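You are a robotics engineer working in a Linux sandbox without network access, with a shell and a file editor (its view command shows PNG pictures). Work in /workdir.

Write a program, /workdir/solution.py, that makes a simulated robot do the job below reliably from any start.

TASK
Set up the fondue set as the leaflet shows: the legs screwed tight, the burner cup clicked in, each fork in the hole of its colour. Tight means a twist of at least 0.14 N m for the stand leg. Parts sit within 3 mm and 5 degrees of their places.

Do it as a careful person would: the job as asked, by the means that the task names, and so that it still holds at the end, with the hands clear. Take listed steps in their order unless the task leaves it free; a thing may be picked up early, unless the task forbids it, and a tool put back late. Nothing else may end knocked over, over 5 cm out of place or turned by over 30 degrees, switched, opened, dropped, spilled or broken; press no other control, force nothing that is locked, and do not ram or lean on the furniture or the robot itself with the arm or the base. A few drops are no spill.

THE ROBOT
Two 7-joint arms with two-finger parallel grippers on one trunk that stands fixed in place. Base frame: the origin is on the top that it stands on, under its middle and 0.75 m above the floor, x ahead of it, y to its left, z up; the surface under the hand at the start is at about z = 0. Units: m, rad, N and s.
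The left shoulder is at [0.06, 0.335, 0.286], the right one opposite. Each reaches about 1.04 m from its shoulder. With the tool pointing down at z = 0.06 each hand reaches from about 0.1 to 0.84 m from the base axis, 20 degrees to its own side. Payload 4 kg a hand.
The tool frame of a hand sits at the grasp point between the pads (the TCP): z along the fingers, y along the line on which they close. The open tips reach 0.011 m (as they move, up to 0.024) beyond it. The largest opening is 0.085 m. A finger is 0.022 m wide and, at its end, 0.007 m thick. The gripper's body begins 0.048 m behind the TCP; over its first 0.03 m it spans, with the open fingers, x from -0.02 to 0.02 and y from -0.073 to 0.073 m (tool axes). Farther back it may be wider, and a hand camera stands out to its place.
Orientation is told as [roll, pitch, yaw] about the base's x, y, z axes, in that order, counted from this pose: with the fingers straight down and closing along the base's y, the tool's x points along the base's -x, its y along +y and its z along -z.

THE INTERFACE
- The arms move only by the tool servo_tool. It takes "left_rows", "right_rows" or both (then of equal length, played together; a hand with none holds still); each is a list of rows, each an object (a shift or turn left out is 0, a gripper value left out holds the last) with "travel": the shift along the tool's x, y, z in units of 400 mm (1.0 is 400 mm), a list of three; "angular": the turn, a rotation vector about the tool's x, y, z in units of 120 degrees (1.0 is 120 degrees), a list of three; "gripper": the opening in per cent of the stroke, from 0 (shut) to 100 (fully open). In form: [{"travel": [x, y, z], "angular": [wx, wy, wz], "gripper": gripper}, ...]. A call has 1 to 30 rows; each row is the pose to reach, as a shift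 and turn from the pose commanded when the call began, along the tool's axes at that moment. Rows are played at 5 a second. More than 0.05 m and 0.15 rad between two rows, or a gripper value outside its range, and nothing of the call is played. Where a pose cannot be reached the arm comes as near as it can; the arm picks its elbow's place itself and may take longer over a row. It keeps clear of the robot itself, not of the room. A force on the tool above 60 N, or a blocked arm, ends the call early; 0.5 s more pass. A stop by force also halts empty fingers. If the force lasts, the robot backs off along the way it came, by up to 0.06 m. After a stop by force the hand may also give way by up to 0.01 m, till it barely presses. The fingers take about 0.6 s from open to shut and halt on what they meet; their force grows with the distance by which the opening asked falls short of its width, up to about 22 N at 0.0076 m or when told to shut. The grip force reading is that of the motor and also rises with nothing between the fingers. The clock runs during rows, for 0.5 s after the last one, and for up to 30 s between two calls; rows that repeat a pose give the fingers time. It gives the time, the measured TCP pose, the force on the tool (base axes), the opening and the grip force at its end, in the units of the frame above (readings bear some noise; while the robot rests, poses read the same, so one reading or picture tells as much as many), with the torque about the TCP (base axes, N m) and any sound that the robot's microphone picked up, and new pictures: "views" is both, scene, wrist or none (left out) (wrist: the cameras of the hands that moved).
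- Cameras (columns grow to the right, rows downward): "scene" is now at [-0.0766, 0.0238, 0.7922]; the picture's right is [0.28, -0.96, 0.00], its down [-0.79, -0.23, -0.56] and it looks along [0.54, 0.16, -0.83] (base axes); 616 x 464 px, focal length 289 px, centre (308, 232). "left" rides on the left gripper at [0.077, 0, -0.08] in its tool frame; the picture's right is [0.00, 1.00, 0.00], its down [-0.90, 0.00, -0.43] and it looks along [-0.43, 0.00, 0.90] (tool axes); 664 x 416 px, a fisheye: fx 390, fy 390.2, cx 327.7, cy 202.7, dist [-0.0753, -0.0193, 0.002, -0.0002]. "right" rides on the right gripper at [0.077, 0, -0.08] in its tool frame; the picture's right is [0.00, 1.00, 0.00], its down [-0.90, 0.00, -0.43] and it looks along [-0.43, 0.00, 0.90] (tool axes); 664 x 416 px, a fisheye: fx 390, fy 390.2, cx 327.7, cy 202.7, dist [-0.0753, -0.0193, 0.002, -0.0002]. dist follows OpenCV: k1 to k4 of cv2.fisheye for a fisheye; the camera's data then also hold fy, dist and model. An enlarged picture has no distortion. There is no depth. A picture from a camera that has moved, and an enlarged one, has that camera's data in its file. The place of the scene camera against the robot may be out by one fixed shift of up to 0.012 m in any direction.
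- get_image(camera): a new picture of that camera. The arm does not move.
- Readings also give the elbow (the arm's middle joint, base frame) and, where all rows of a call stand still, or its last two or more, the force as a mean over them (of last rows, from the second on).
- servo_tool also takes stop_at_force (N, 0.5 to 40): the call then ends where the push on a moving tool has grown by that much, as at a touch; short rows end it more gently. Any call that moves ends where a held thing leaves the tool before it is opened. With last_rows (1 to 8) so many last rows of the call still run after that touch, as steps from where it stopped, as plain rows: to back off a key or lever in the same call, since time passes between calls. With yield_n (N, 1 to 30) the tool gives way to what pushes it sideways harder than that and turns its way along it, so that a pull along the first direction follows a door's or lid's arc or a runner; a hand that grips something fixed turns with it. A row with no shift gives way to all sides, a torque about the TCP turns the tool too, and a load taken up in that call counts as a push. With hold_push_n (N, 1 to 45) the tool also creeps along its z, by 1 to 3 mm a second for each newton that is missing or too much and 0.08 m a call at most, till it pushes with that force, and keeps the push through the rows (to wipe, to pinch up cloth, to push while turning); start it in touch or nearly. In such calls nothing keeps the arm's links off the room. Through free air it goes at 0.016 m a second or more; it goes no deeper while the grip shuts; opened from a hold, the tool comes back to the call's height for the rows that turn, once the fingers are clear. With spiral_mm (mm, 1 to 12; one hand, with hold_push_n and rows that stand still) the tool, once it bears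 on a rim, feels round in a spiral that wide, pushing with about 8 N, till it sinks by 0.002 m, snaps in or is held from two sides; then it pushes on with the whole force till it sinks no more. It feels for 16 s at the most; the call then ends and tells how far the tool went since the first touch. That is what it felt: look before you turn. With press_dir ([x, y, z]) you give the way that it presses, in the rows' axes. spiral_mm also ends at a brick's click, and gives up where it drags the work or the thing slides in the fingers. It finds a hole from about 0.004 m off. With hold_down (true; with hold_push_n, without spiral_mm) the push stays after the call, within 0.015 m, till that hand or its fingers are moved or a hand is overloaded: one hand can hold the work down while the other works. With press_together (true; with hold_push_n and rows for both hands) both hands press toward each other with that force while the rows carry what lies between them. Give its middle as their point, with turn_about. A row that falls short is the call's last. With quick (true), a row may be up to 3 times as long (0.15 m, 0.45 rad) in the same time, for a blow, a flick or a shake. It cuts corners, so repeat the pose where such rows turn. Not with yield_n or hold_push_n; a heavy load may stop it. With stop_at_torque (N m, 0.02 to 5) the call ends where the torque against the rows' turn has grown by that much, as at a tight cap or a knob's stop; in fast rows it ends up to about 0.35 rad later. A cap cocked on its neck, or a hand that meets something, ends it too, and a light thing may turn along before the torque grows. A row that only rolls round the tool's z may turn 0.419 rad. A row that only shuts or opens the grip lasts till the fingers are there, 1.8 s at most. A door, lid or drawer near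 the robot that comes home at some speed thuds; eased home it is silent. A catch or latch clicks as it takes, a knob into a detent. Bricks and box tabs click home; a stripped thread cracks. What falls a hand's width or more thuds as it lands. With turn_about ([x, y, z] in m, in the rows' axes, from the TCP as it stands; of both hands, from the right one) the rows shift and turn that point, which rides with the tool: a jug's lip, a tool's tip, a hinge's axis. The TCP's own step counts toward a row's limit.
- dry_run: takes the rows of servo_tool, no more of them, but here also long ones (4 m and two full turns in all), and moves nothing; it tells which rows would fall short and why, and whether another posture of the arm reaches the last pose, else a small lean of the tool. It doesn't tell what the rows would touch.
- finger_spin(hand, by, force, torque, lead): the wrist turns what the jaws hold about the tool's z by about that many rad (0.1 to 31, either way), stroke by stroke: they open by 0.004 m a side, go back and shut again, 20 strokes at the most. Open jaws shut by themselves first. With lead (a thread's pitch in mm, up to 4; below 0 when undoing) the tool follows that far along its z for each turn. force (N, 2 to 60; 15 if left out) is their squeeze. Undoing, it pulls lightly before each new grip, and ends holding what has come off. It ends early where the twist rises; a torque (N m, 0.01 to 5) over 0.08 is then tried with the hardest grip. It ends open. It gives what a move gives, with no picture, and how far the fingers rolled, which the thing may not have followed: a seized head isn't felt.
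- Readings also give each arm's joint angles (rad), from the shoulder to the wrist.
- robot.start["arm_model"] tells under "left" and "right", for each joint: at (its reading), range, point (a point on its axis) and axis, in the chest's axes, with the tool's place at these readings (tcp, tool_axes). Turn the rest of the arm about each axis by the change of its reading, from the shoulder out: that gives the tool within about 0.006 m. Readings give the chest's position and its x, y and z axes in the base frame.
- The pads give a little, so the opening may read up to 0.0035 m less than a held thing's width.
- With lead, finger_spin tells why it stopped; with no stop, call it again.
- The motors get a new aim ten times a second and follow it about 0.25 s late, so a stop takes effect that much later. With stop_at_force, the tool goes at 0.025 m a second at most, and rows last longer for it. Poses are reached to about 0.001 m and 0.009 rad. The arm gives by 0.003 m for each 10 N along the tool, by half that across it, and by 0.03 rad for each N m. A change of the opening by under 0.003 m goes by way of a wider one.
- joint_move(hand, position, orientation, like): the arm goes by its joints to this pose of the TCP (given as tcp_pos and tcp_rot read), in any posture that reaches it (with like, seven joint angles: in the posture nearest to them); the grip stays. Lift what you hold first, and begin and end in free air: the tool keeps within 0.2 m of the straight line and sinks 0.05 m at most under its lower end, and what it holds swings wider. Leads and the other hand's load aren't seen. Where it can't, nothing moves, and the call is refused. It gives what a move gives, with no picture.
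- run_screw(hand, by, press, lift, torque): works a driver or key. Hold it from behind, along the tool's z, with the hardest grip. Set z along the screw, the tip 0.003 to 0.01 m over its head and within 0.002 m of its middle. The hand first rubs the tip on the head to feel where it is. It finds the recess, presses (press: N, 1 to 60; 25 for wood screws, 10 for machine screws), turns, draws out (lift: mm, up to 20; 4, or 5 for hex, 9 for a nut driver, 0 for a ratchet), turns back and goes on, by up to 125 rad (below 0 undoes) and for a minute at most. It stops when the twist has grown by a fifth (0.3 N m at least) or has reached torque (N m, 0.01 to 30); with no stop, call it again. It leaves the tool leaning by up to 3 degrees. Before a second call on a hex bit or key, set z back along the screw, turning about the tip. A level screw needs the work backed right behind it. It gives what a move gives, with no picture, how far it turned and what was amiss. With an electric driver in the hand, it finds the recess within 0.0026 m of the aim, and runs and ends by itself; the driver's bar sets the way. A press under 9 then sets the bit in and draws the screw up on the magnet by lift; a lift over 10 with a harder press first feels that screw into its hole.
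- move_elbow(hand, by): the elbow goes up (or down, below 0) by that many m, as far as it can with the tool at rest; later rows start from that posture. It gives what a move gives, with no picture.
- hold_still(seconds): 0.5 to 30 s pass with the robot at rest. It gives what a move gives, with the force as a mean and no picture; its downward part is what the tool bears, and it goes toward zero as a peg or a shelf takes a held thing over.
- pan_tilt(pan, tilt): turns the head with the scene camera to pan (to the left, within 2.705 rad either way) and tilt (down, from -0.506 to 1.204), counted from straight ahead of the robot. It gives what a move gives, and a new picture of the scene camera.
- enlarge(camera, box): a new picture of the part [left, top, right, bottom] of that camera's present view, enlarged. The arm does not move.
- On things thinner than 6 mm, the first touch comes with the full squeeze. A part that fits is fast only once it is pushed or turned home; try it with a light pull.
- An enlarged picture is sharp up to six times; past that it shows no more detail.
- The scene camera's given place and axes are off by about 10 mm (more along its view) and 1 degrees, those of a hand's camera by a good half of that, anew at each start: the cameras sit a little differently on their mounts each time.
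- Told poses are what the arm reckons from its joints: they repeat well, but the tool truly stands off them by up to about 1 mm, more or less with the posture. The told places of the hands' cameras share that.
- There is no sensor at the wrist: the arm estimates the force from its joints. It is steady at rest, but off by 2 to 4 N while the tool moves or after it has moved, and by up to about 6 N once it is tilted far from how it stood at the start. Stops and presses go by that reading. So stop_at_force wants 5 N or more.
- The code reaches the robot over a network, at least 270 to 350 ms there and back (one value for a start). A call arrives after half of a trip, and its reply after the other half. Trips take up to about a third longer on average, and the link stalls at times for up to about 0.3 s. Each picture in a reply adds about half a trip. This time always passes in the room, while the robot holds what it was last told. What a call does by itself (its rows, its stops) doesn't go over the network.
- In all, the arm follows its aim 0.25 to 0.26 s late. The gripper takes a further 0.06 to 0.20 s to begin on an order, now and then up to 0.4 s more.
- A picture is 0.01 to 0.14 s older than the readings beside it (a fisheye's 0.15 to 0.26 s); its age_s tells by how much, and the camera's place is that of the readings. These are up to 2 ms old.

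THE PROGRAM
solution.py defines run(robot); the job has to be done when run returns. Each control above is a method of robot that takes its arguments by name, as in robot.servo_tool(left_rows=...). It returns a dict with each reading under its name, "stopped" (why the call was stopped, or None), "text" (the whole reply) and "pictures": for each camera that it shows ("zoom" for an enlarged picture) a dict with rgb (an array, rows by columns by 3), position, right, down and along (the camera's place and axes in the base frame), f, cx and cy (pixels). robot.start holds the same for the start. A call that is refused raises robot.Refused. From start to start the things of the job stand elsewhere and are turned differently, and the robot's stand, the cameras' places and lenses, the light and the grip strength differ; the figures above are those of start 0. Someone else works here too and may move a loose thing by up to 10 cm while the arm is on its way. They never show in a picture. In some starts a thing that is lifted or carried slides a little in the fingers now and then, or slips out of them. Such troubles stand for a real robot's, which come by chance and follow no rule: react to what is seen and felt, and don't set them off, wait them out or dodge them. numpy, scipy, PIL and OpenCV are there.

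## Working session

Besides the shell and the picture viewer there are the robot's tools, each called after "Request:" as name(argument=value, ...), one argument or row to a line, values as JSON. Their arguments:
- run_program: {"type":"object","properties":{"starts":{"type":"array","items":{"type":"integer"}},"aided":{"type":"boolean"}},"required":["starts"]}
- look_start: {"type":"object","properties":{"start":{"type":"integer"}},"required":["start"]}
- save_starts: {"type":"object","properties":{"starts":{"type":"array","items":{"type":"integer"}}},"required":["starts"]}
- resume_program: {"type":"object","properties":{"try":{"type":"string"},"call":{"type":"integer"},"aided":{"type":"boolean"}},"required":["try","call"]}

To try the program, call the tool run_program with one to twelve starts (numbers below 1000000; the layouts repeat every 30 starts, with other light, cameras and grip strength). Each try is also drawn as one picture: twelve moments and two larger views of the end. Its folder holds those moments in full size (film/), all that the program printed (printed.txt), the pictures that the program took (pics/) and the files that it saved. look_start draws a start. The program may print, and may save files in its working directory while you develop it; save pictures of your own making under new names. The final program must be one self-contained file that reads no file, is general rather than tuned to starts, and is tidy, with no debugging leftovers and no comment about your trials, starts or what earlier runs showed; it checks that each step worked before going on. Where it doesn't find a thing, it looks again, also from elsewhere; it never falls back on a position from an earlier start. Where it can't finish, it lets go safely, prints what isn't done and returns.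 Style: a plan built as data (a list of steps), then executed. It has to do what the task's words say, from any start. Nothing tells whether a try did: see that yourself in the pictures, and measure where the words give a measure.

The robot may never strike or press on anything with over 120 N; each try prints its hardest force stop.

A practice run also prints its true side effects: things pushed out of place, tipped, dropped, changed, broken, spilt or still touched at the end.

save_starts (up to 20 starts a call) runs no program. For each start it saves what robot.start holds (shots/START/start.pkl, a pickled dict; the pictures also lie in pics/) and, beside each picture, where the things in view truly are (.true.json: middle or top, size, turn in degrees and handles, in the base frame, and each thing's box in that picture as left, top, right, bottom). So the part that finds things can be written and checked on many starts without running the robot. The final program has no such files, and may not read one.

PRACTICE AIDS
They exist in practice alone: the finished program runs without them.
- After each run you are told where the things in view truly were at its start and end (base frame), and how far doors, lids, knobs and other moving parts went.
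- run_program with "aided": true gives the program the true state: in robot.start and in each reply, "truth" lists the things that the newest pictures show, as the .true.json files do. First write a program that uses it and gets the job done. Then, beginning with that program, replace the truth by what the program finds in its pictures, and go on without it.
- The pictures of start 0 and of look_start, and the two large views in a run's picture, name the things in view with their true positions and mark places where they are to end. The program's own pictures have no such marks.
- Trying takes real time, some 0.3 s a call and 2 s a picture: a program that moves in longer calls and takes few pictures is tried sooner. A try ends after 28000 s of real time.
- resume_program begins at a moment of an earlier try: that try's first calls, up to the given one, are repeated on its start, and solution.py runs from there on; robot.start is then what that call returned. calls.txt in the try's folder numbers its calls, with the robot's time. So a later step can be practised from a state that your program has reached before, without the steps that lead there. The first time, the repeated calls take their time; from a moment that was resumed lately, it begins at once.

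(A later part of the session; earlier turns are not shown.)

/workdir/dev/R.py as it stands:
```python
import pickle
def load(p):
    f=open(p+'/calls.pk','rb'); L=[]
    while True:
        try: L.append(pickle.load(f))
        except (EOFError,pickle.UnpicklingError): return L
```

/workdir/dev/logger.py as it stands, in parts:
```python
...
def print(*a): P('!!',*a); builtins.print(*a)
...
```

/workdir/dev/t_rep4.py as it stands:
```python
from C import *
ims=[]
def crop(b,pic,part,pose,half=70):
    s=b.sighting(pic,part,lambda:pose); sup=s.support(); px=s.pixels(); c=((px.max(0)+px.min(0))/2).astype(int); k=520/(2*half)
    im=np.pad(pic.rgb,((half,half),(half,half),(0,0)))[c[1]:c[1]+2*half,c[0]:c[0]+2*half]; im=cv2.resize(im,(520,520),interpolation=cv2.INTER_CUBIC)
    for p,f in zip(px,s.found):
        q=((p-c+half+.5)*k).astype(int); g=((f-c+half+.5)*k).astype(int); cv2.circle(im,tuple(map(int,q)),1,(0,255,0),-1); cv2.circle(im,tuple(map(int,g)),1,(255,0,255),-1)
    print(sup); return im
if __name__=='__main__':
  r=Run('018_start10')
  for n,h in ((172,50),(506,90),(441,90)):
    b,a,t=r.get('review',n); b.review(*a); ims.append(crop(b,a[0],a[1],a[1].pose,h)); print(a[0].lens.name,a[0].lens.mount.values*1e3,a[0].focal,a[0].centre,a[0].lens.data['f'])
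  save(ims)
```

```bash
cd /workdir; cat dev/logger.py src/logger.py 2>/dev/null; cat dev/C.py; cat dev/build.sh; cat dev/t_tb3.py
```

```text
import pickle, time, os, builtins
np.set_printoptions(precision=1,suppress=True,linewidth=220,floatmode='fixed')
_OUT=open(os.environ.get('OUTTXT','out.txt'),'w',buffering=1); _LOG=open(os.environ.get('CALLS','calls.pk'),'wb'); _N=[0]; TRUTH={}; SUP=[]; JOB=[]
def P(*a): builtins.print(*a,file=_OUT)
def print(*a): P('!!',*a); builtins.print(*a)
_call=Link.call
def _logged(self,control,**k):
    if not _N[0]: pickle.dump({a:(v if a!='pictures' else {c:{x:y for x,y in p.items() if x!='rgb'} for c,p in v.items()}) for a,v in self.robot.start.items()},_LOG)
    _N[0]+=1
    try: r=_call(self,control,**k)
    except Setback as e: P(' #',_N[0],'REFUSED',str(e)[:200]); pickle.dump((_N[0],control,k,str(e)),_LOG); raise
    rec={a:v for a,v in r.items() if a not in('pictures','arm_model')}
    rec['cams']={c:{a:v for a,v in p.items() if a!='rgb'} for c,p in r.get('pictures',{}).items()}
    pickle.dump((_N[0],control,k,rec),_LOG); _LOG.flush()
    if 'truth' in r and r.get('pictures'): TRUTH['now']=r['truth']
    keep=[l.replace('the force on the tool changed by as much as was asked','force').split('; the commanded')[0][:170] for l in r['text'].split('\n') if l and not l.startswith(('left_','right_','chest','head','clock')) and 'joints allow' not in l and ' times' not in l]
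    if keep and control not in('get_image','enlarge'): P(' #',_N[0],control,r.get('clock'),' | '.join(keep))
    return r
Link.call=_logged
_TN={'leg':'stand leg','damper':'burner damper','pot':'fondue pot','crock':'dip crock','lid':'fondue lid'}
def cmp(kind,pose):
    if pose is None: return 'None'
    b=kind.balls()[:,:3]; c=(b.max(0)+b.min(0))/2
    if kind in FORKS: c=np.array([0,0,.0885])
    name=_TN.get(kind.name,kind.name.replace(' fork',' fondue fork'))
    ts=[t for t in TRUTH.get('now') or [] if t['name']==name]
    if not ts: return ''
    cs=[apply(pose@turn(Z,a),c) for a in (around(3) if kind is RING else [0])]
    t,c=min(((t,c) for t in ts for c in cs),key=lambda tc:np.linalg.norm(tc[0]['centre']-tc[1]))
    return 'err %s lean %.1f/%s'%((c-t['centre'])*1e3,np.degrees(lean(pose)),t['tilt'])+(' yaw %.1f/%s'%(np.degrees(heading(pose[:,0])),t['yaw']) if kind.period else '')
def _tw(a,b): return untwist(inverse(a)@b)*[1e3,1e3,1e3,57.3,57.3,57.3] if a is not None and b is not None else None
_sup=Sighting.support
def _s(self): v=_sup(self); SUP.append('%.2f/%d'%(v,len(self.rows))); return v
Sighting.support=_s
_CASES=open(os.environ.get('CASES','cases.pk'),'wb')
_look=Lens.look
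def _l(self,*a,**k):
    p=_look(self,*a,**k); p.n=_N[0]; return p
Lens.look=_l
def _enc(x):
    if isinstance(x,Picture): return ('pic',getattr(x,'n',0),x.lens.name,x.carrier,x.opening,x.lens.mount.values.copy(),x.lens.wood,[(f.pose,f.half,f.ring,f.flare,f.skin) for f in x.fingers])
    if isinstance(x,Part): return ('part',x.name)
    if isinstance(x,list): return [_enc(y) for y in x]
    return x
def _case(name,b,a):
    pickle.dump((name,_N[0],[(p.name,p.pose,p.sure,p.lost_at,p.fitted) for p in [b.board,b.leaflet,*b.parts]],_enc(list(a)),TRUTH.get('now')),_CASES); _CASES.flush()
def wrap(cls,name,show):
    f=getattr(cls,name)
    def g(self,*a,**k):
        if cls is Bench: _case(name,self,a)
        n=len(SUP); before=show(self,a,None,None); r=f(self,*a,**k)
        t=show(self,a,r,before)
        if t: P('  ',name,'#%d'%_N[0],t,' '.join(SUP[n:][-4:]))
        del SUP[n:]; return r
    setattr(cls,name,g)
wrap(Bench,'calibrate',lambda s,a,r,b:1 if b is None else f'{r} {untwist(s.board.pose)[[0,1,5]]*1e3}')
wrap(Bench,'in_hand',lambda s,a,r,b:1 if b is None else f'{_tw(a[2],r)} '+(cmp(a[1].kind,a[0][0].carrier@r) if r is not None else ''))
wrap(Bench,'track_board',lambda s,a,r,b:[s.board.pose] if b is None else f'{_tw(b[0],r)}')
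wrap(Bench,'pinpoint',lambda s,a,r,b:[a[1].pose] if b is None else f'{r} {_tw(b[0],a[1].pose)} {cmp(a[1].kind,a[1].pose)}')
wrap(Bench,'review',lambda s,a,r,b:[{p:p.pose for p in s.parts}] if b is None else f'{a[1].sure:.2f} {cmp(a[1].kind,a[1].pose)} '+' '.join(f'[{p.name} MOVED {None if p.pose is None else (p.pose-q)[:3,3]*1e3}]' for p,q in b[0].items() if q is not None and (p.pose is None or np.linalg.norm((p.pose-q)[:3,3])>.006)))
wrap(Bench,'search',lambda s,a,r,b:[[p for p in a[1] if p.pose is None]] if b is None else b[0] and f'found {[p.name for p in b[0] if p.pose is not None]}'[:100])
_ref=refine; LAST=[]
def refine(s,g,*a): _ref(s,g,*a); LAST[:]=[s,g]
wrap(Bench,'sits',lambda s,a,r,b:1 if b is None else f'{r} {LAST[1][0].values*[1e3,1e3,1e3,57.3,57.3,57.3]} {cmp(a[1].kind,LAST[1][0].pose)}')
wrap(Bench,'read_holes',lambda s,a,r,b:1 if b is None else f'{r} '+' '.join('%s:%.0f'%(k.name[:3],v[0]*1e3) for k,v in s.holes.items()))
def _legs():
    return ' '.join('%s %s z%.1f'%(t['name'][-4:],t['yaw'],t['centre'][2]*1e3) for t in TRUTH.get('now') or [] if t['name'] in('stand leg','fondue base'))
wrap(Job,'confirm',lambda s,a,r,b:1 if b is None else (_legs() if a[1].kind is LEG else ''))
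wrap(Job,'cheapest_grasp',lambda s,a,r,b:[time.process_time()] if b is None else (f'{r.hand.name} cost {r.cost:.1f} tilt {np.pi-lean(r.tool):.2f}' if r else 'NONE')+' cpu %.1f'%(time.process_time()-b[0]))
_gr=Hand.grip
def _g(self,o):
    r=_gr(self,o)
    if self.reading('grasp_force')>3 and abs(self.opening-FOOT.width)<.003: P('   grip #%d %.4f -> %.4f %.1f N'%(_N[0],o,self.opening,self.reading('grasp_force')))
    return r
Hand.grip=_g
wrap(Job,'lower',lambda s,a,r,b:1 if b is None else f'short {r*1e3:.1f} F {s.load.hand.reading("wrist_force")}')
wrap(Job,'choose_carry',lambda s,a,r,b:[time.process_time()] if b is None else (f'{r.hand.name} cost {r.cost:.1f} tilt {np.pi-lean(r.tool):.2f} at {a[0].pose[:3,3]*1e3}' if r else 'NONE')+' cpu %.1f'%(time.process_time()-b[0]))
_do=Job.do
def _d(self,step):
    JOB[:]=[self]; P('==',step.text,'#%d'%_N[0],'t',self.link.readings['clock'],'cpu %.0f'%time.process_time())
    try: return _do(self,step)
    except Hopeless: raise
    except Exception:
        import traceback; P(traceback.format_exc()); raise
Job.do=_d
_nip=Job.nip
def _n(self,hand,part,squeeze):
    O=[]; sl=hand.slide
    def s2(*a,**k):
        O.append('%.1f/%.2f'%(hand.opening*1e3,hand.reading('ft_torque')[2])); return sl(*a,**k)
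    hand.slide=s2
    try: r=_nip(self,hand,part,squeeze)
    finally: del hand.slide
    p=hand.pose[:2,3]; tr=sorted([(np.linalg.norm(p-t['centre'][:2]),t['yaw']) for t in self.link.readings.get('truth') or [] if t['name']=='stand leg'])
    P('   nip #%d'%_N[0],r,' '.join(O),'yaw',tr[0][1] if tr else None,'elbow',hand.reading('elbow')*1e3); return r
Job.nip=_n
# replay of logged Bench calls
import os,sys; os.environ['OMP_NUM_THREADS']='1'; os.environ['OPENBLAS_NUM_THREADS']='1'
sys.path.insert(0,'/workdir/dev')
from S import *
from R import load
from PIL import Image
cv2.setNumThreads(1)
KINDS={'first leg':LEG,'second leg':LEG,'third leg':LEG,**{k.name:k for k in [CUP,TIN,DAMPER,RING,POT,CROCK,LID,*FORKS]}}
_TN={'leg':'stand leg','damper':'burner damper','pot':'fondue pot','crock':'dip crock','lid':'fondue lid'}
class Run:
    def __init__(s,name):
        s.name=name; s.dir=f'/workdir/runs/{name}'; L=load(s.dir); s.start=L[0]; s.calls={r[0]:r for r in L[1:]}
        for c,p in s.start['pictures'].items(): p['rgb']=np.array(Image.open(glob.glob(f'{s.dir}/pics/000_{c}.png')[0]).convert('RGB'))
        s.files=dict(zip([r[0] for r in L[1:] if r[1]=='enlarge'],sorted(glob.glob(s.dir+'/pics/*_zoom.png'),key=lambda f:int(os.path.basename(f).split('_')[0]))))
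        s.cases=[]; f=open(s.dir+'/cases.pk','rb')
        while True:
            try: s.cases.append(pickle.load(f))
            except (EOFError,pickle.UnpicklingError): break
    def pic(s,e,LN):
        _,n,lens,carrier,opening,mount,wood,fingers=e
        d=dict(s.calls[n][3]['cams']['zoom']); d['rgb']=np.array(Image.open(s.files[n]).convert('RGB'))
        LN[lens].mount.values=mount.copy(); LN[lens].wood=wood
        p=Picture(d,LN[lens],carrier,opening); p.fingers=[Solid(*f) for f in fingers]; p.n=n; p.truth=s.calls[n][3].get('truth'); return p
    def case(s,c):
        name,n,parts,args,truth=c; LN=lenses(s.start)
        b=Bench([Part(nm,KINDS[nm],*rest) for nm,*rest in parts[2:]]); b.board.pose=parts[0][1]; b.leaflet.pose=parts[1][1]; b.room=room(b.board.pose)
        def dec(x):
            if isinstance(x,tuple) and x[0]=='pic': return s.pic(x,LN)
            if isinstance(x,tuple) and x[0]=='part': return [p for p in b.parts if p.name==x[1]][0]
            if isinstance(x,list): return [dec(y) for y in x]
            return x
        return b,dec(args),truth
    def get(s,name,n): return s.case([c for c in s.cases if c[0]==name and c[1]==n][0])
    def all(s,name,part=None):
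        return [c for c in s.cases if c[0]==name and (part is None or any(isinstance(a,tuple) and a[0]=='part' and part in a[1] for a in c[3]))]
def tof(kind,pose,truth):
    b=kind.balls()[:,:3]; c=(b.max(0)+b.min(0))/2
    if kind in FORKS: c=np.array([0,0,.0885])
    name=_TN.get(kind.name,kind.name.replace(' fork',' fondue fork'))
    ts=[t for t in truth or [] if t['name']==name]
    if not ts or pose is None: return None,np.full(3,np.nan)
    cs=[apply(pose@turn(Z,a),c) for a in (around(3) if kind is RING else [0])]
    t,c=min(((t,c) for t in ts for c in cs),key=lambda tc:np.linalg.norm(tc[0]['centre']-tc[1]))
    return t,(c-t['centre'])*1e3
def runs(prefix): return sorted([os.path.basename(d) for d in glob.glob(f'/workdir/runs/{prefix}_start*')],key=lambda n:int(n.split('start')[1]))
def save(ims,path='/tmp/v.png',cols=3,size=520):
    ims=[cv2.resize(i,(size,size),interpolation=cv2.INTER_AREA) for i in ims]
    while len(ims)%cols: ims.append(np.zeros_like(ims[0]))
    Image.fromarray(np.vstack([np.hstack(ims[i:i+cols]) for i in range(0,len(ims),cols)])).save(path)
#!/bin/bash
# usage: build.sh src-parts... (names in src or dev)
cd /workdir; : > solution.py
for f in "$@"; do if [ -f src/$f.py ]; then cat src/$f.py; else cat dev/$f.py; fi >> solution.py; done
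python3 -m py_compile solution.py
from t_rep4 import *
r=Run('024_start4'); b,a,t=r.get('track_board',640); p0=b.board.pose
for p in a[0]:
    b.board.pose=p0; s=b.sighting(p,b.board,lambda:p0); s.measure(8); m=s.misses(); z=s.rows[:,2]>.1
    print(p.focal,p.centre,len(m),np.median(np.abs(m[z])),np.median(np.abs(m[~z])), np.linalg.lstsq(s.normals[z],m[z],rcond=None)[0], np.linalg.lstsq(s.normals[~z],m[~z],rcond=None)[0])
save([crop(b,p,b.board,p0,332) for p in a[0]],cols=2,size=800)
```

```bash
cd /workdir; cat src/a_base.py src/b_parts.py
```

```text
"""Sets up the fondue set as its leaflet shows.

Parts are found and measured by fitting their outlines to camera pictures. Grasps and arm
postures are chosen against a simple model of the room. PLAN, at the end, lists the steps.
Lengths are in metres and angles in radians; poses are 4 x 4 matrices in the base frame.
"""
import math
from contextlib import suppress
from dataclasses import dataclass
from typing import Callable

import cv2
import numpy as np
from scipy.optimize import linear_sum_assignment
from scipy.spatial.transform import Rotation

# ------------------------------------------------------------------------------ geometry

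X, Y, Z = np.eye(3)
DOWN = np.diag([-1.0, 1.0, -1.0, 1.0])  # the tool's pose at roll = pitch = yaw = 0
THIRD = 2 * math.pi / 3


class Setback(Exception):
    """Something did not work; the step may be tried again."""


class Awkward(Setback):
    """A part cannot be taken so that it can be brought where it is wanted."""


class Hopeless(Exception):
    """The job cannot be finished."""


def shift(x=0.0, y=0.0, z=0.0):
    pose = np.eye(4)
    pose[:3, 3] = x, y, z
    return pose


def spin(axis, angle):
    """Rotation matrices about a unit axis, for one angle or an array of angles."""
    cross = np.array([[0, -axis[2], axis[1]], [axis[2], 0, -axis[0]], [-axis[1], axis[0], 0]])
    angle = np.asarray(angle, float)[..., None, None]
    return np.eye(3) + np.sin(angle) * cross + (1 - np.cos(angle)) * (cross @ cross)


def frame(position, axes):
    pose = shift(*position)
    pose[:3, :3] = axes
    return pose


def turn(axis, angle):
    return frame((0, 0, 0), spin(axis, angle))


def twist(values):
    """The pose for a shift (first three values) and a rotation vector (last three)."""
    return frame(values[:3], cv2.Rodrigues(np.array(values[3:], float))[0])


def untwist(pose):
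    return np.r_[pose[:3, 3], Rotation.from_matrix(pose[:3, :3]).as_rotvec()]


def inverse(pose):
    return frame(-pose[:3, :3].T @ pose[:3, 3], pose[:3, :3].T)


def apply(pose, points):
    return np.asarray(points) @ pose[:3, :3].T + pose[:3, 3]


def raised(pose, height):
    return shift(z=height) @ pose


def apart(a, b):
    """Distance and angle between two poses."""
    step = untwist(inverse(a) @ b)
    return np.linalg.norm(step[:3]), np.linalg.norm(step[3:])


def unit(vector):
    return vector / (np.linalg.norm(vector, axis=-1, keepdims=True) + 1e-12)


def lean(pose):
    """Angle between the pose's z axis and the vertical."""
    return math.acos(np.clip(pose[2, 2], -1, 1))


def heading(vector):
    return math.atan2(vector[1], vector[0])


def around(count):
    return np.arange(count) * 2 * math.pi / count


# ------------------------------------------------------------------------------ solids

@dataclass
class Solid:
    """A box, or (with a ring radius) a tube that may flare along its z axis, grown by a skin."""
    pose: np.ndarray
    half: tuple
    ring: float = -1.0
    flare: float = 0.0
    skin: float = 0.0

    def at(self, pose):
        return Solid(pose @ self.pose, self.half, self.ring, self.flare, self.skin)

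    def balls(self):
        """Points (with radius 0) that cover the outside of the solid."""
        points = []
        for z in np.linspace(-self.half[2], self.half[2], 2 + int(self.half[2] / 0.01)):
            if self.ring < 0:
                points += [(x * self.half[0], y * self.half[1], z) for x in (-1, 0, 1) for y in (-1, 1)]
            else:
                outer = self.ring + self.half[0] + self.flare * z
                points += [(outer * math.cos(a), outer * math.sin(a), z) for a in around(4 + int(outer * 250))]
        return np.c_[apply(self.pose, points), np.zeros(len(points))]


def box(xs, ys, zs):
    middle = [(a + b) / 2 for a, b in (xs, ys, zs)]
    return Solid(shift(*middle), tuple(abs(b - a) / 2 for a, b in (xs, ys, zs)))


def tube(inner, outer, low, high, flare=0.0):
    wall, ring = ((outer - inner) / 2, (outer + inner) / 2) if inner else (outer, 0.0)
    return Solid(shift(z=(low + high) / 2), (wall, 1.0, (high - low) / 2), ring, flare)


def capsule(a, b, radius):
    a, b = np.asarray(a, float), np.asarray(b, float)
    along = unit(b - a)
    side = unit(np.cross(along, X if abs(along[0]) < 0.9 else Y))
    axes = np.array([side, np.cross(along, side), along]).T
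    return Solid(frame((a + b) / 2, axes), (0, 0, np.linalg.norm(b - a) / 2), skin=radius)


class Obstacles:
    """Signed distances to a list of solids."""

    def __init__(self, solids):
        self.poses = np.array([inverse(s.pose) for s in solids])
        self.half = np.array([s.half for s in solids], float)
        self.ring, self.flare, self.skin = np.array([(s.ring, s.flare, s.skin) for s in solids]).T

    def each(self, points, which=slice(None)):
        poses, ring = self.poses[which], self.ring[which]
        local = poses[:, :3, :3] @ points.T + poses[:, :3, 3:]
        tubes = ring >= 0
        x, y, z = local[tubes].transpose(1, 0, 2)
        local[tubes, 0] = np.hypot(x, y) - ring[tubes, None] - self.flare[which][tubes, None] * z
        local = np.abs(local) - self.half[which][:, :, None]
        outside = np.sqrt((np.maximum(local, 0) ** 2).sum(1))
        return outside + np.minimum(local.max(1), 0) - self.skin[which][:, None]

    def gaps(self, balls, far=0.05):
        """The gap between each ball (x, y, z, radius) and the nearest solid, up to far."""
        points, middle = balls[:, :3], balls[:, :3].mean(0)
        spread = (np.linalg.norm(points - middle, axis=1) + balls[:, 3]).max()
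        near = np.flatnonzero(self.each(middle[None])[:, 0] < spread + far)
        if not len(near):
            return np.full(len(balls), far)
        return np.minimum(self.each(points, near).min(0) - balls[:, 3], far)


def carried(pose, balls):
    return np.c_[apply(pose, balls[:, :3]), balls[:, 3]]


# ------------------------------------------------------------------------------ arm and gripper

STROKE = 0.085
PAD_LENGTH, PAD_SEAM, PAD_THICKNESS = 0.0378, 0.0015, 0.0066
PAD_NOSE = 0.0092, 0.0014     # where the pad's rounded end shows against the background
SWIVELS = np.array([0, -0.3, 0.3, -0.6, 0.6, -0.95, 0.95])


def fingertip(opening):
    """How far the fingertips reach beyond the TCP."""
    return 0.0245 - 0.0575 + math.sqrt(0.0575 ** 2 - (opening / 2 - 0.006) ** 2)


def gripper_balls(opening):
    """The gripper and wrist in tool axes; all but the fingers are grown by a margin."""
    half, tip = opening / 2, fingertip(opening)
    side = [(x, y, tip, 0) for x in (-0.007, 0, 0.007) for y in (half, half + 0.0066)]
    side += [(x, y, tip - d, 0) for x in (-0.011, 0, 0.011) for y in (half, half + 0.0066)
             for d in (0.004, 0.011, 0.019, 0.028, PAD_LENGTH)]
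    side += [(x, half + 0.013, tip - d, 0) for x in (-0.0075, 0, 0.0075) for d in (0.008, 0.02, 0.033)]
    for k in np.linspace(0, 1, 4):
        inner = (1 - k) * np.array([half + 0.007, tip - 0.05]) + k * np.array([0.013, -0.066])
        outer = (1 - k) * np.array([half + 0.026, tip - 0.051]) + k * np.array([0.06 + half / 6, -0.075])
        for x in (-0.014, 0, 0.014):
            side += [(x, *inner, 0.008), (x * 0.7, *(inner + outer) / 2, 0.008), (x * 0.7, *outer, 0.009)]
    side = np.array(side)
    body = [(0, 0, -0.07, 0.025), (0, 0, -0.1, 0.044), (-0.042, 0, -0.11, 0.03),
            (0.083, 0, -0.093, 0.025), (0.055, 0, -0.115, 0.015)]
    body += [(0.056, y, -0.152, 0.026) for y in (-0.028, 0, 0.028)]
    body += [(0, 0, z, 0.055) for z in (-0.14, -0.18, -0.22, -0.26, -0.31)]
    return np.vstack([side, side * [1, -1, 1, 1], body])


def link_balls(shoulder, elbow, wrist):
    """Upper arm and forearm, grown by a margin, for arrays of elbow and wrist places."""
    points = [shoulder + k * (elbow - shoulder) for k in (0.4, 0.6, 0.8, 1.0)]
    points += [elbow + k * (wrist - elbow) for k in (0.25, 0.5, 0.75, 1.0)]
    points = np.stack(points, -2)
    return np.concatenate([points, np.full(points.shape[:-1] + (1,), 0.07)], -1)


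class Arm:
    """Kinematics of one arm, taken from the robot's own model."""

    def __init__(self, model, chest):
        self.limits = np.array(model["range"])
        self.points = np.array(model["point"]) + chest
        self.axes = unit(np.array(model["axis"]))
        self.tool = frame(np.array(model["tcp"]) + chest, np.array(model["tool_axes"]).T)
        points, axes, tool = self.forward(-np.array([model["at"]]))
        self.points, self.axes, self.tool = points[0], axes[0], tool[0]
        self.signs = np.sign(self.axes.sum(1))
        self.shoulder = np.r_[self.points[0, :2], self.points[1, 2]]
        self.upper, self.fore, self.hand = np.diff(np.r_[self.points[1::2, 2], self.tool[2, 3]])

    def forward(self, postures):
        """Joint places, joint axes and tool poses for an array of postures."""
        rotation, offset = np.tile(np.eye(3), (len(postures), 1, 1)), np.zeros((len(postures), 3))
        points, axes = [], []
        for point, axis, angle in zip(self.points, self.axes, postures.T):
            points.append(rotation @ point + offset)
            axes.append(rotation @ axis)
            rotation = rotation @ spin(axis, angle)
            offset = points[-1] - rotation @ point
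        tool = np.tile(np.eye(4), (len(postures), 1, 1))
        tool[:, :3, :3] = rotation @ self.tool[:3, :3]
        tool[:, :3, 3] = rotation @ self.tool[:3, 3] + offset
        return np.stack(points, 1), np.stack(axes, 1), tool

    def postures(self, pose):
        """Approximate postures [branch, swivel, joint] and their links; None if out of reach."""
        wrist = pose[:3, 3] - self.hand * pose[:3, 2]
        span = np.linalg.norm(wrist - self.shoulder)
        if not 0.258 < span < self.upper + self.fore - 0.02:
            return None
        along = (wrist - self.shoulder) / span
        up = unit(Z - along[2] * along)
        foot = (span ** 2 + self.upper ** 2 - self.fore ** 2) / (2 * span)
        out = np.outer(np.cos(SWIVELS), up) + np.outer(np.sin(SWIVELS), np.cross(along, up))
        elbow = self.shoulder + foot * along + math.sqrt(self.upper ** 2 - foot ** 2) * out
        upper, fore = unit(elbow - self.shoulder), unit(wrist - elbow)
        q1, q2 = np.arctan2(upper[:, 1], upper[:, 0]), np.arccos(upper[:, 2])
        axes = spin(Z, q1) @ spin(Y, q2)
        local = np.einsum("nij,ni->nj", axes, fore)
        q3, q4 = np.arctan2(local[:, 1], local[:, 0]), np.arccos(local[:, 2])
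        rest = (axes @ spin(Z, q3) @ spin(Y, q4)).transpose(0, 2, 1) @ pose[:3, :3] @ self.tool[:3, :3].T
        q5, q6 = np.arctan2(rest[:, 1, 2], rest[:, 0, 2]), np.arccos(np.clip(rest[:, 2, 2], -1, 1))
        q7 = np.arctan2(rest[:, 2, 1], -rest[:, 2, 0])
        pi = math.pi
        branches = [[q1 + a * pi, q2 * (1 - 2 * a), q3 + a * pi, q4, q5 + b * pi, q6 * (1 - 2 * b), q7 + b * pi]
                    for a in (0, 1) for b in (0, 1)]
        postures = np.array(branches).transpose(0, 2, 1) * self.signs
        return (postures + pi) % (2 * pi) - pi, link_balls(self.shoulder, elbow, wrist)

    def settle(self, posture, pose):
        """The exact posture for the pose next to an approximate one."""
        for _ in range(6):
            points, axes, tool = (a[0] for a in self.forward(posture[None]))
            miss = np.r_[pose[:3, 3] - tool[:3, 3], 0.3 * untwist(pose @ inverse(tool))[3:]]
            rates = np.c_[np.cross(axes, tool[:3, 3] - points), 0.3 * axes].T
            posture = posture + rates.T @ np.linalg.solve(rates @ rates.T + 1e-5 * np.eye(6), miss)
        return posture

    def slack(self, postures):
        """How far each joint is from the end of its range."""
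        return np.minimum(postures - self.limits[:, 0], self.limits[:, 1] - postures)


# ------------------------------------------------------------------------------ the parts

@dataclass
class Hold:
    """How an upright part is held: across it, or by its wall at a radius from its axis."""
    width: float
    low: float              # height on the part that the fingertips reach down to
    slack: float            # how much wider than the part the fingers open
    radius: float = 0.0
    slope: float = 0.0      # of the wall
    bearings: tuple = tuple(around(24))


@dataclass
class Paint:
    """Points in or beside a part that show, or do not show, one of some colours."""
    colours: str
    points: np.ndarray
    wanted: bool = True


def dots(radius, *heights, count=8):
    """Points on circles round the axis; sizes in mm."""
    return np.array([(radius * math.cos(a), radius * math.sin(a), z) for z in heights for a in around(count)]) / 1000


@dataclass
class Rest:
    """A way in which a part rests, and its colours then. The first of them lie over the origin."""
    pose: np.ndarray
    paint: tuple


def upright(*paint):
    return Rest(np.eye(4), paint)


def lying(middle, height, slope, *paint):
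    """A part on its side, with a point of its axis at some height over the origin."""
    return Rest(shift(z=height) @ turn(X, math.pi / 2 + slope) @ shift(z=-middle), paint)


@dataclass
class Marks:
    """Colours that settle what an outline hardly tells, and the moves of the part that they choose among."""
    moves: list
    paint: tuple
    weight: float           # by how much less well the outline may fit where they put the part


@dataclass(eq=False)
class Kind:
    """The shape of a part, in a frame with z along its axis and the origin at its lower end."""
    name: str
    solids: list
    outline: Outline
    rests: list = None                   # the usual one first
    hold: Hold = None
    depth: float = 0.0                   # how far it goes into or over what takes it
    play: float = 0.003                  # from how far over its place it may be let go
    period: float = 0.0                  # the turn after which it looks the same; 0 if it is round
    waist: float = None                  # where along its axis it is held when it lies
    marks: Marks = None

    def rest_like(self, pose):
        return min(self.rests, key=lambda rest: abs(rest.pose[2, 2] - pose[2, 2]) + 10 * abs(rest.pose[2, 3] - pose[2, 3]))

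    def balls(self):
        return np.vstack([solid.balls() for solid in self.solids])

    def turns(self, pose):
        """Poses, turned about the axis, that are as good as a given one."""
        return [pose @ turn(Z, angle) for angle in np.arange(0, 6.28, self.period or math.pi / 12)]

    def turned_like(self, pose, other):
        """Of the poses that are as good as a given one, the nearest to another."""
        way = inverse(pose) @ other
        angle = math.atan2(way[1, 0] - way[0, 1], way[0, 0] + way[1, 1])
        return pose @ turn(Z, round(angle / self.period) * self.period if self.period else angle)

    def bulk(self):
        return np.ptp(self.balls()[:, :3], axis=0).prod()


BOARD_TOP = 0.018
HOLDER_TOP = 0.128
STUDS = [apply(turn(Z, a - THIRD), [0.075, 0, 0]) for a in around(3)]     # first the one with least room round it
HOLES = [np.array([(k - 2.5) * 0.031, -0.155, 0]) for k in range(6)]
FORK_COLOURS = ("red", "yellow", "green", "blue", "white", "purple")
METAL = "grey dark"

BOARD = Kind(
    "board",
    [box((-0.1075, 0.1075), (-0.1845, 0.099), (0, 0.0165)), tube(0.029, 0.0335, BOARD_TOP, 0.0218),
     box((-0.105, 0.105), (-0.173, -0.137), (0.114, HOLDER_TOP))]
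    + [tube(0, 0.005, BOARD_TOP, 0.114).at(shift(x, -0.155)) for x in (-0.097, 0.097)]
    + [tube(0, 0.003, BOARD_TOP, 0.028).at(shift(*stud)) for stud in STUDS],
    rectangle((-0.1077, 0.1077), (-0.1846, 0.0988), 0.0165, 0.016, 20)
    + turned((40, 18), (34, 18), (33.5, 22), (29.8, 22), (28.5, 19.5), (28.5, 18), (20, 18), ridges=CONTOUR)
    + repeated(turned((9, 18), (3, 18), (3, 27.5), (1.9, 30), (0, 30), ridges=CONTOUR), [shift(*s) for s in STUDS])
    + repeated(turned((20, 128.4), (13.6, 128.4), (5.9, 128.4), (5.9, 125)), [shift(*hole) for hole in HOLES]))
LEG = Kind(
    "leg", [tube(0, 0.0126, 0, 0.014), tube(0, 0.008, 0, 0.08), tube(0, 0.004, 0, 0.089), tube(0, 0.0025, 0, 0.093)],
    turned((0, 0), (13, 0), (12.3, 14), (8, 14), (8, 80), (4, 80), (4, 87.8), (2.4, 93), (0, 93)),
    [upright(Paint(METAL, dots(5.5, 80)), Paint(METAL, dots(10, 14, count=12)), Paint(METAL, dots(19, 7, 80), False)),
     lying(0.045, 0.0102, 0.0625, Paint(METAL, dots(3, 39, 45, 51, count=2)),
           Paint(METAL, np.vstack([dots(3, 22, 30, 62, 74, count=2), dots(6, 7, count=2)])),
           Paint(METAL, np.vstack([dots(17, 28, 50, 72, count=2), dots(0, -9, 102, count=1)]), False))],
    Hold(0.016, 0.037, 0.022), depth=0.008, waist=0.05)
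FOOT = Hold(0.0255, 0.002, 0.014, bearings=tuple(around(48)))     # the leg by its foot, which has eight flats
CUP = Kind(
    "burner cup", [tube(0.023, 0.0277, 0, 0.024), tube(0, 0.027, 0, 0.004)],
    turned((0, 0), (27.6, 0), (28, 23), (27, 24), (23.1, 24), (23.1, 20)),
    [upright(Paint("dark", dots(20, 6, 18)), Paint("dark", dots(40, 12), False))],
    Hold(0.056, 0.007, 0.016), depth=0.004)
TIN = Kind(
    "fuel tin", [tube(0, 0.0224, 0, 0.037)],
    turned((0, 1), (22.4, 1), (22.4, 4.5), (22.4, 30.5), (22.4, 36)) + turned((22.4, 37), (21.3, 38), (15.9, 38), (0, 38)),
    [upright(Paint("blue", dots(10, 38)), Paint("grey", dots(19, 38)))],
    Hold(0.045, 0.024, 0.016), depth=0.021)
DAMPER = Kind(
    "damper", [tube(0, 0.026, 0, 0.007), tube(0, 0.025, 0, 0.01), tube(0.009, 0.012, 0, 0.018)],
    turned((0, 0), (26.1, 0), (26.1, 7), (25, 10), (13, 10)) + turned((11, 18), (8.9, 18), (8.9, 15)),
    [upright(Paint(METAL, dots(20, 7, count=12)), Paint(METAL, dots(35, 5), False), Paint("dark", dots(20, 10), False))],
    Hold(0.052, 0.0018, 0.016), depth=0.006)
RING = Kind(
    "pot ring",
    [tube(0.043, 0.049, 0, 0.016)]
    + [box((0.047, 0.068), (-0.008, 0.008), (0, 0.005)).at(turn(Z, a)) for a in around(3)]
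    + [tube(0.0047, 0.0108, 0, 0.005).at(shift(*stud)) for stud in STUDS],
    turned((43, 3), (43, 0), (49, 0), (49, 15.8), (43, 15.8), (43, 13), ridges=CONTOUR)
    + repeated(turned((4.7, 3), (4.7, 0), (10.9, 0), (10.9, 5.2), (4.7, 5.2), (4.7, 3), ridges=CONTOUR).at(shift(0.075))
               + bar((0.051, 0.065), (-0.008, 0.008), (0.0005, 0.005)), [turn(Z, a) for a in around(3)]),
    [upright(Paint("dark", dots(46, 8, count=18)), Paint("dark", dots(26, 8), False),
             Paint("dark", np.vstack([dots(radius, 3, count=3) for radius in (60, 67, 83)])))],
    Hold(0.006, 0.002, 0.018, 0.046, bearings=tuple(a + b for a in around(3) for b in (-0.8, -0.52, -0.25))),
    depth=0.015, period=THIRD)
HANDLE = tuple(Paint(METAL, np.array([(x, y, 0.05) for x in (0.078, 0.089, 0.1, 0.111) for y in across]), wanted)
               for across, wanted in (((-0.008, 0, 0.008), True), ((-0.014, 0.014), False)))
POT = Kind(
    "pot",
    [tube(0.052, 0.056, 0.012, 0.061, flare=0.08), tube(0, 0.052, 0.009, 0.013), tube(0, 0.042, 0, 0.012),
     box((0.058, 0.122), (-0.0095, 0.0095), (0.0422, 0.0565))],
    turned((42, 9), (54.2, 13), (58, 61), (53.9, 61), (53.5, 56)) + bar((0.072, 0.115), (-0.0095, 0.0095), (0.0422, 0.0565)),
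    [upright(Paint("red", dots(49, 20, 55)), Paint("red", dots(80, 36), False), HANDLE[0])],
    Hold(0.004, 0.04, 0.02, 0.0553, 0.08), depth=0.008, period=2 * math.pi,
    marks=Marks([turn(Z, angle - math.pi) for angle in around(600)], HANDLE, 1.0))
CROCK = Kind(
    "crock",
    [tube(0.0494, 0.0532, 0.045, 0.058), tube(0.05, 0.059, 0.0464, 0.0497), tube(0.0445, 0.049, 0, 0.046, flare=0.17),
     tube(0, 0.043, 0, 0.005)],
    turned((52, 46.4), (59, 46.4), (59, 49.7), (53.2, 49.7), (53.2, 58), (49.4, 58), (49.4, 55)),
    [upright(Paint("grey", np.vstack([dots(30, 20), dots(51, 48)])), Paint("grey", dots(74, 40), False))],
    Hold(0.0094, 0.044, 0.016, 0.0541), depth=0.046)
LID = Kind(
    "lid", [tube(0, 0.0535, 0.006, 0.009), tube(0, 0.048, 0, 0.009), tube(0, 0.006, 0, 0.025), tube(0, 0.0115, 0.025, 0.036)],
    turned((48, 6), (53.9, 6), (53.9, 9), (12, 11), ridges=CONTOUR)
    + turned((6, 25.3), (11.8, 25.3), (11.8, 34.6), (9.9, 37), (0, 37), ridges=CONTOUR),
    [upright(Paint("red", dots(46, 8, count=12)), Paint("red", dots(65, 8), False), Paint("dark", dots(6, 31)))],
    Hold(0.024, 0.018, 0.02), depth=0.006)


def fork(colour):
    shade = colour.replace("white", "grey")
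    paint = [Paint(shade, dots(2, 136, 142, count=2)), Paint(shade, dots(3, 108, 122, 156, 170, count=2))]
    paint += [Paint(METAL, dots(0, 12, 40, 60, 86, 95, count=1)), Paint("grey", dots(7, 30, 70, count=2), False)]
    ends = Paint(shade, dots(3, 103, 106, 109, 168, 171, 174, count=2)), Paint(shade, dots(3, 180, 183, 186, count=2), False)
    beside = dots(13, 70, 95, 120, 135, count=2)
    return Kind(
        f"{colour} fork",
        [tube(0, 0.0037, 0, 0.022), tube(0, 0.0017, 0, 0.09), tube(0, 0.0042, 0.09, 0.101), tube(0, 0.006, 0.101, 0.175)],
        turned((1.8, 24), (1.8, 82), (4.2, 89.5), (4.2, 101), (6.5, 101), (6.5, 173.6), (5, 176.4), (0, 177), ridges=CONTOUR)
        + repeated(straight((0.0034, 0, 0.006), (0.0036, 0, 0.023), X, X + Y, 5), [np.eye(4), turn(Z, math.pi)]),
        [lying(0.139, 0.022, 0, *paint, Paint("wood", beside, False)), lying(0.139, 0.0065, 0, *paint, Paint("wood", beside))],
        Hold(0.013, 0.125, 0.006), depth=0.101, play=0.08, waist=0.13,
        marks=Marks([shift(z=z) for z in np.arange(-0.016, 0.0161, 0.001)], ends, 0.05))


FORKS = [fork(colour) for colour in FORK_COLOURS]
CRADLE = [box((-0.02, 0.02), (-0.022, -0.018), (0.043, 0.18))]     # a fork's share of its rack, in the fork's frame
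CRADLE += [box((-0.02, 0.02), (-0.022, -0.006), (z, z + 0.008)) for z in (0.05, 0.107, 0.147)]
CRADLE += [box((x, x + 0.008), (-0.022, 0.004), (z, z + 0.008)) for x in (-0.02, 0.012) for z in (0.05, 0.147)]
LEAFLET = Kind(
    "leaflet",
    [box((-0.21, 0.21), (0, 0.297), (-0.2, 0)).at(shift(0.004, 0, 0.007) @ turn(Z, -math.pi / 2) @ turn(X, math.pi / 3))],
    rectangle((-0.21, 0.21), (0, 0.297), 0, 0, 30).at(shift(0.004, 0, 0.007) @ turn(Z, -math.pi / 2) @ turn(X, math.pi / 3)))


@dataclass(eq=False)
class Part:
    name: str
    kind: Kind
    pose: np.ndarray = None     # None while it has not been found
    sure: float = 0.0           # how well it was made out, from 0 to 1
    lost_at: np.ndarray = None  # where to look first for a part that went missing, and may lie any way
    fitted: bool = False

    def solids(self):
        if self.pose is None:
            return []
        racked = self.kind in FORKS and self.pose[2, 1] > 0.95 and self.pose[2, 3] > 0.015
        return [solid.at(self.pose) for solid in self.kind.solids + (CRADLE if racked else [])]

    def lose(self):
        self.lost_at, self.pose, self.sure, self.fitted = self.middle() * [1, 1, 0], None, 0.0, False

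    def middle(self):
        return apply(self.pose, [0, 0, self.kind.waist or self.kind.hold.low])


STAND = [tube(0, 0.052, 0, 0.05), box((-0.09, 0.045), (-0.035, 0.035), (0, 0.13))]
STAND += [capsule((0.06, y, 0), (0.06, y, 0.29), 0.052) for y in (-0.33, 0.33)]
MAST = capsule((-0.02, 0, 0.1), (-0.09, 0, 0.85), 0.045)


def room(board):
    """The walls and the counter round the table, in whose middle the board is laid out."""
    solids = [box((-2, 2), (-1.6, -0.595), (-1, 2)), box((0.33, 1.3), (-2, 2), (-1, 2)),
              box((-0.3, 0.4), (0.595, 1.3), (-1, 0.19))]
    return [solid.at(shift(*apply(board, [0, -0.0425, 0]))) for solid in solids]


def grasps(part, hold, tilt):
    """Tool poses that hold the part, with the tool tilted about the line its fingers close on."""
    pose = part.pose
    tool = DOWN @ shift(z=0.008 - fingertip(hold.width))
    if lean(pose) > 1:
        along = unit(pose[:3, 2] * [1, 1, 0])
        spot = frame(apply(pose, [0, 0, part.kind.waist]), np.array([along, np.cross(Z, along), Z]).T)
        spot[2, 3] = max(spot[2, 3], 0.0015 + 0.008 * math.cos(tilt) + 0.009 * abs(math.sin(tilt)))
        return [spot @ turn(X, roll) @ turn(Y, tilt) @ turn(Z, side) @ tool
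                for roll in (0, 0.15, -0.15, 0.27, -0.27, 0.37, -0.37) for side in (0, math.pi)]
    height = hold.low + 0.008 * math.cos(tilt) + 0.009 * abs(math.sin(tilt))
    spot = shift(0, hold.radius, height) @ turn(X, -hold.slope) @ turn(Y, tilt) @ tool
    return [pose @ turn(Z, bearing) @ spot for bearing in hold.bearings]
```

```bash
cd /workdir; python3 - <<'E'
import glob,re,numpy as np
v=[]
for f in glob.glob('runs/025_start*/out.txt'):
    for l in open(f):
        if l.strip().startswith('track_board'):
            m=re.findall(r'(\d\.\d\d)/(\d+)',l)
            if m: v.append((float(m[0][0]),int(m[0][1]),len(m),f.split('/')[1],l.strip()))
a=np.array([x[0] for x in v]); print(len(a),np.percentile(a,[1,2,5,10,25,50,75]))
for x in sorted(v)[:40]: print(x[3],x[4][:120])
E
```

```text
769 [0.5276 0.67   0.75   0.78   0.82   0.87   0.92  ]
025_start26 track_board #212 [-0.3  5.1  0.6 -0.0  0.0 -0.5] 0.38/258 0.95/265
025_start24 track_board #532 None 0.39/49 0.39/49
025_start26 track_board #181 [-2.1  7.3  0.2 -0.0 -0.0  1.1] 0.40/216 0.92/231
025_start26 track_board #101 [ 7.5 -4.0  0.7  0.0  0.1 -1.0] 0.41/322 0.87/316
025_start29 track_board #263 [ 0.6 -0.3  0.1 -0.0 -0.0  0.3] 0.45/132
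025_start21 track_board #101 [ 3.5 -1.5 -0.7  0.0 -0.0  0.1] 0.45/205
025_start20 track_board #105 [ 4.6 -4.3  0.7 -0.0 -0.1  0.8] 0.45/338 0.88/333
025_start20 track_board #102 [ 0.2  0.7 -0.0 -0.0  0.0 -0.2] 0.48/328
025_start3 track_board #266 [ 0.8 -1.7  0.1  0.0  0.0 -1.0] 0.55/116
025_start21 track_board #593 [-0.5  0.3 -0.2  0.1 -0.0 -0.1] 0.58/252
025_start22 track_board #662 [ 1.4 -1.3 -0.0 -0.0  0.0 -0.3] 0.60/86
025_start24 track_board #206 [-1.1  4.3 -0.4  0.0  0.0  0.5] 0.61/115
025_start22 track_board #102 [ 2.5  0.3  0.5 -0.0  0.0  0.1] 0.63/334
025_start23 track_board #308 [-0.4 -0.1 -0.1 -0.1 -0.1  0.9] 0.65/207
025_start26 track_board #209 [ 0.6 -0.2  0.0  0.0  0.0  0.9] 0.65/216
025_start28 track_board #267 [-0.6  0.2  0.5 -0.0 -0.0  0.1] 0.67/176
025_start24 track_board #704 [ 0.1 -0.5  0.7 -0.0 -0.1 -0.1] 0.67/224
025_start23 track_board #674 [ 0.9 -0.2 -0.3  0.0 -0.0 -0.2] 0.69/248
025_start3 track_board #637 [ 0.9 -0.0 -0.2  0.1  0.1 -0.2] 0.70/256
025_start21 track_board #347 [ 0.2  0.6  0.4  0.0 -0.0  0.1] 0.71/80
025_start23 track_board #646 [ 0.4 -0.2 -0.0  0.0 -0.1 -0.0] 0.71/263
025_start3 track_board #269 [ 1.3 -0.6 -0.3 -0.0 -0.0  0.5] 0.71/267
025_start27 track_board #623 [ 1.5 -1.1  0.1  0.0  0.0 -0.5] 0.72/229
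025_start24 track_board #674 [ 0.5 -0.2  0.6  0.0 -0.0  0.0] 0.72/240
025_start6 track_board #626 [ 0.2 -0.6 -0.2  0.0  0.0  0.0] 0.72/248
025_start29 track_board #627 [-0.0 -0.2  0.1  0.1  0.0 -0.0] 0.73/41
025_start27 track_board #615 [-1.4  0.8  0.0  0.0  0.0  0.5] 0.73/44
025_start23 track_board #704 [ 0.0 -0.1 -0.2  0.0 -0.0 -0.0] 0.73/222
025_start22 track_board #670 [-0.1  0.5  0.5 -0.0 -0.0  0.1] 0.73/230
025_start26 track_board #669 [-0.7 -0.1  0.0  0.1  0.0  0.2] 0.73/238
025_start22 track_board #640 [-0.3  1.0 -0.3  0.1  0.0  0.0] 0.73/244
025_start28 track_board #491 [ 0.6  0.3  0.2  0.0 -0.0  0.1] 0.73/267
025_start23 track_board #708 [-0.3 -0.3 -0.0  0.0 -0.0 -0.0] 0.74/198
025_start3 track_board #668 [-0.2 -0.3 -0.4  0.0  0.1  0.0] 0.74/212
025_start28 track_board #681 [ 0.5 -0.1 -0.0  0.0  0.1 -0.1] 0.74/226
025_start6 track_board #656 [-0.3 -0.7 -0.4  0.0  0.0  0.1] 0.74/227
025_start28 track_board #651 [ 0.8 -0.6  0.5  0.1  0.0 -0.1] 0.74/244
025_start28 track_board #557 [ 0.1 -0.3  0.2  0.0 -0.0  0.1] 0.74/268
025_start24 track_board #474 [ 0.5 -0.5 -0.2  0.0  0.0  0.0] 0.75/55
025_start21 track_board #402 [-0.6  0.1  0.7 -0.0  0.0 -0.0] 0.75/88
```

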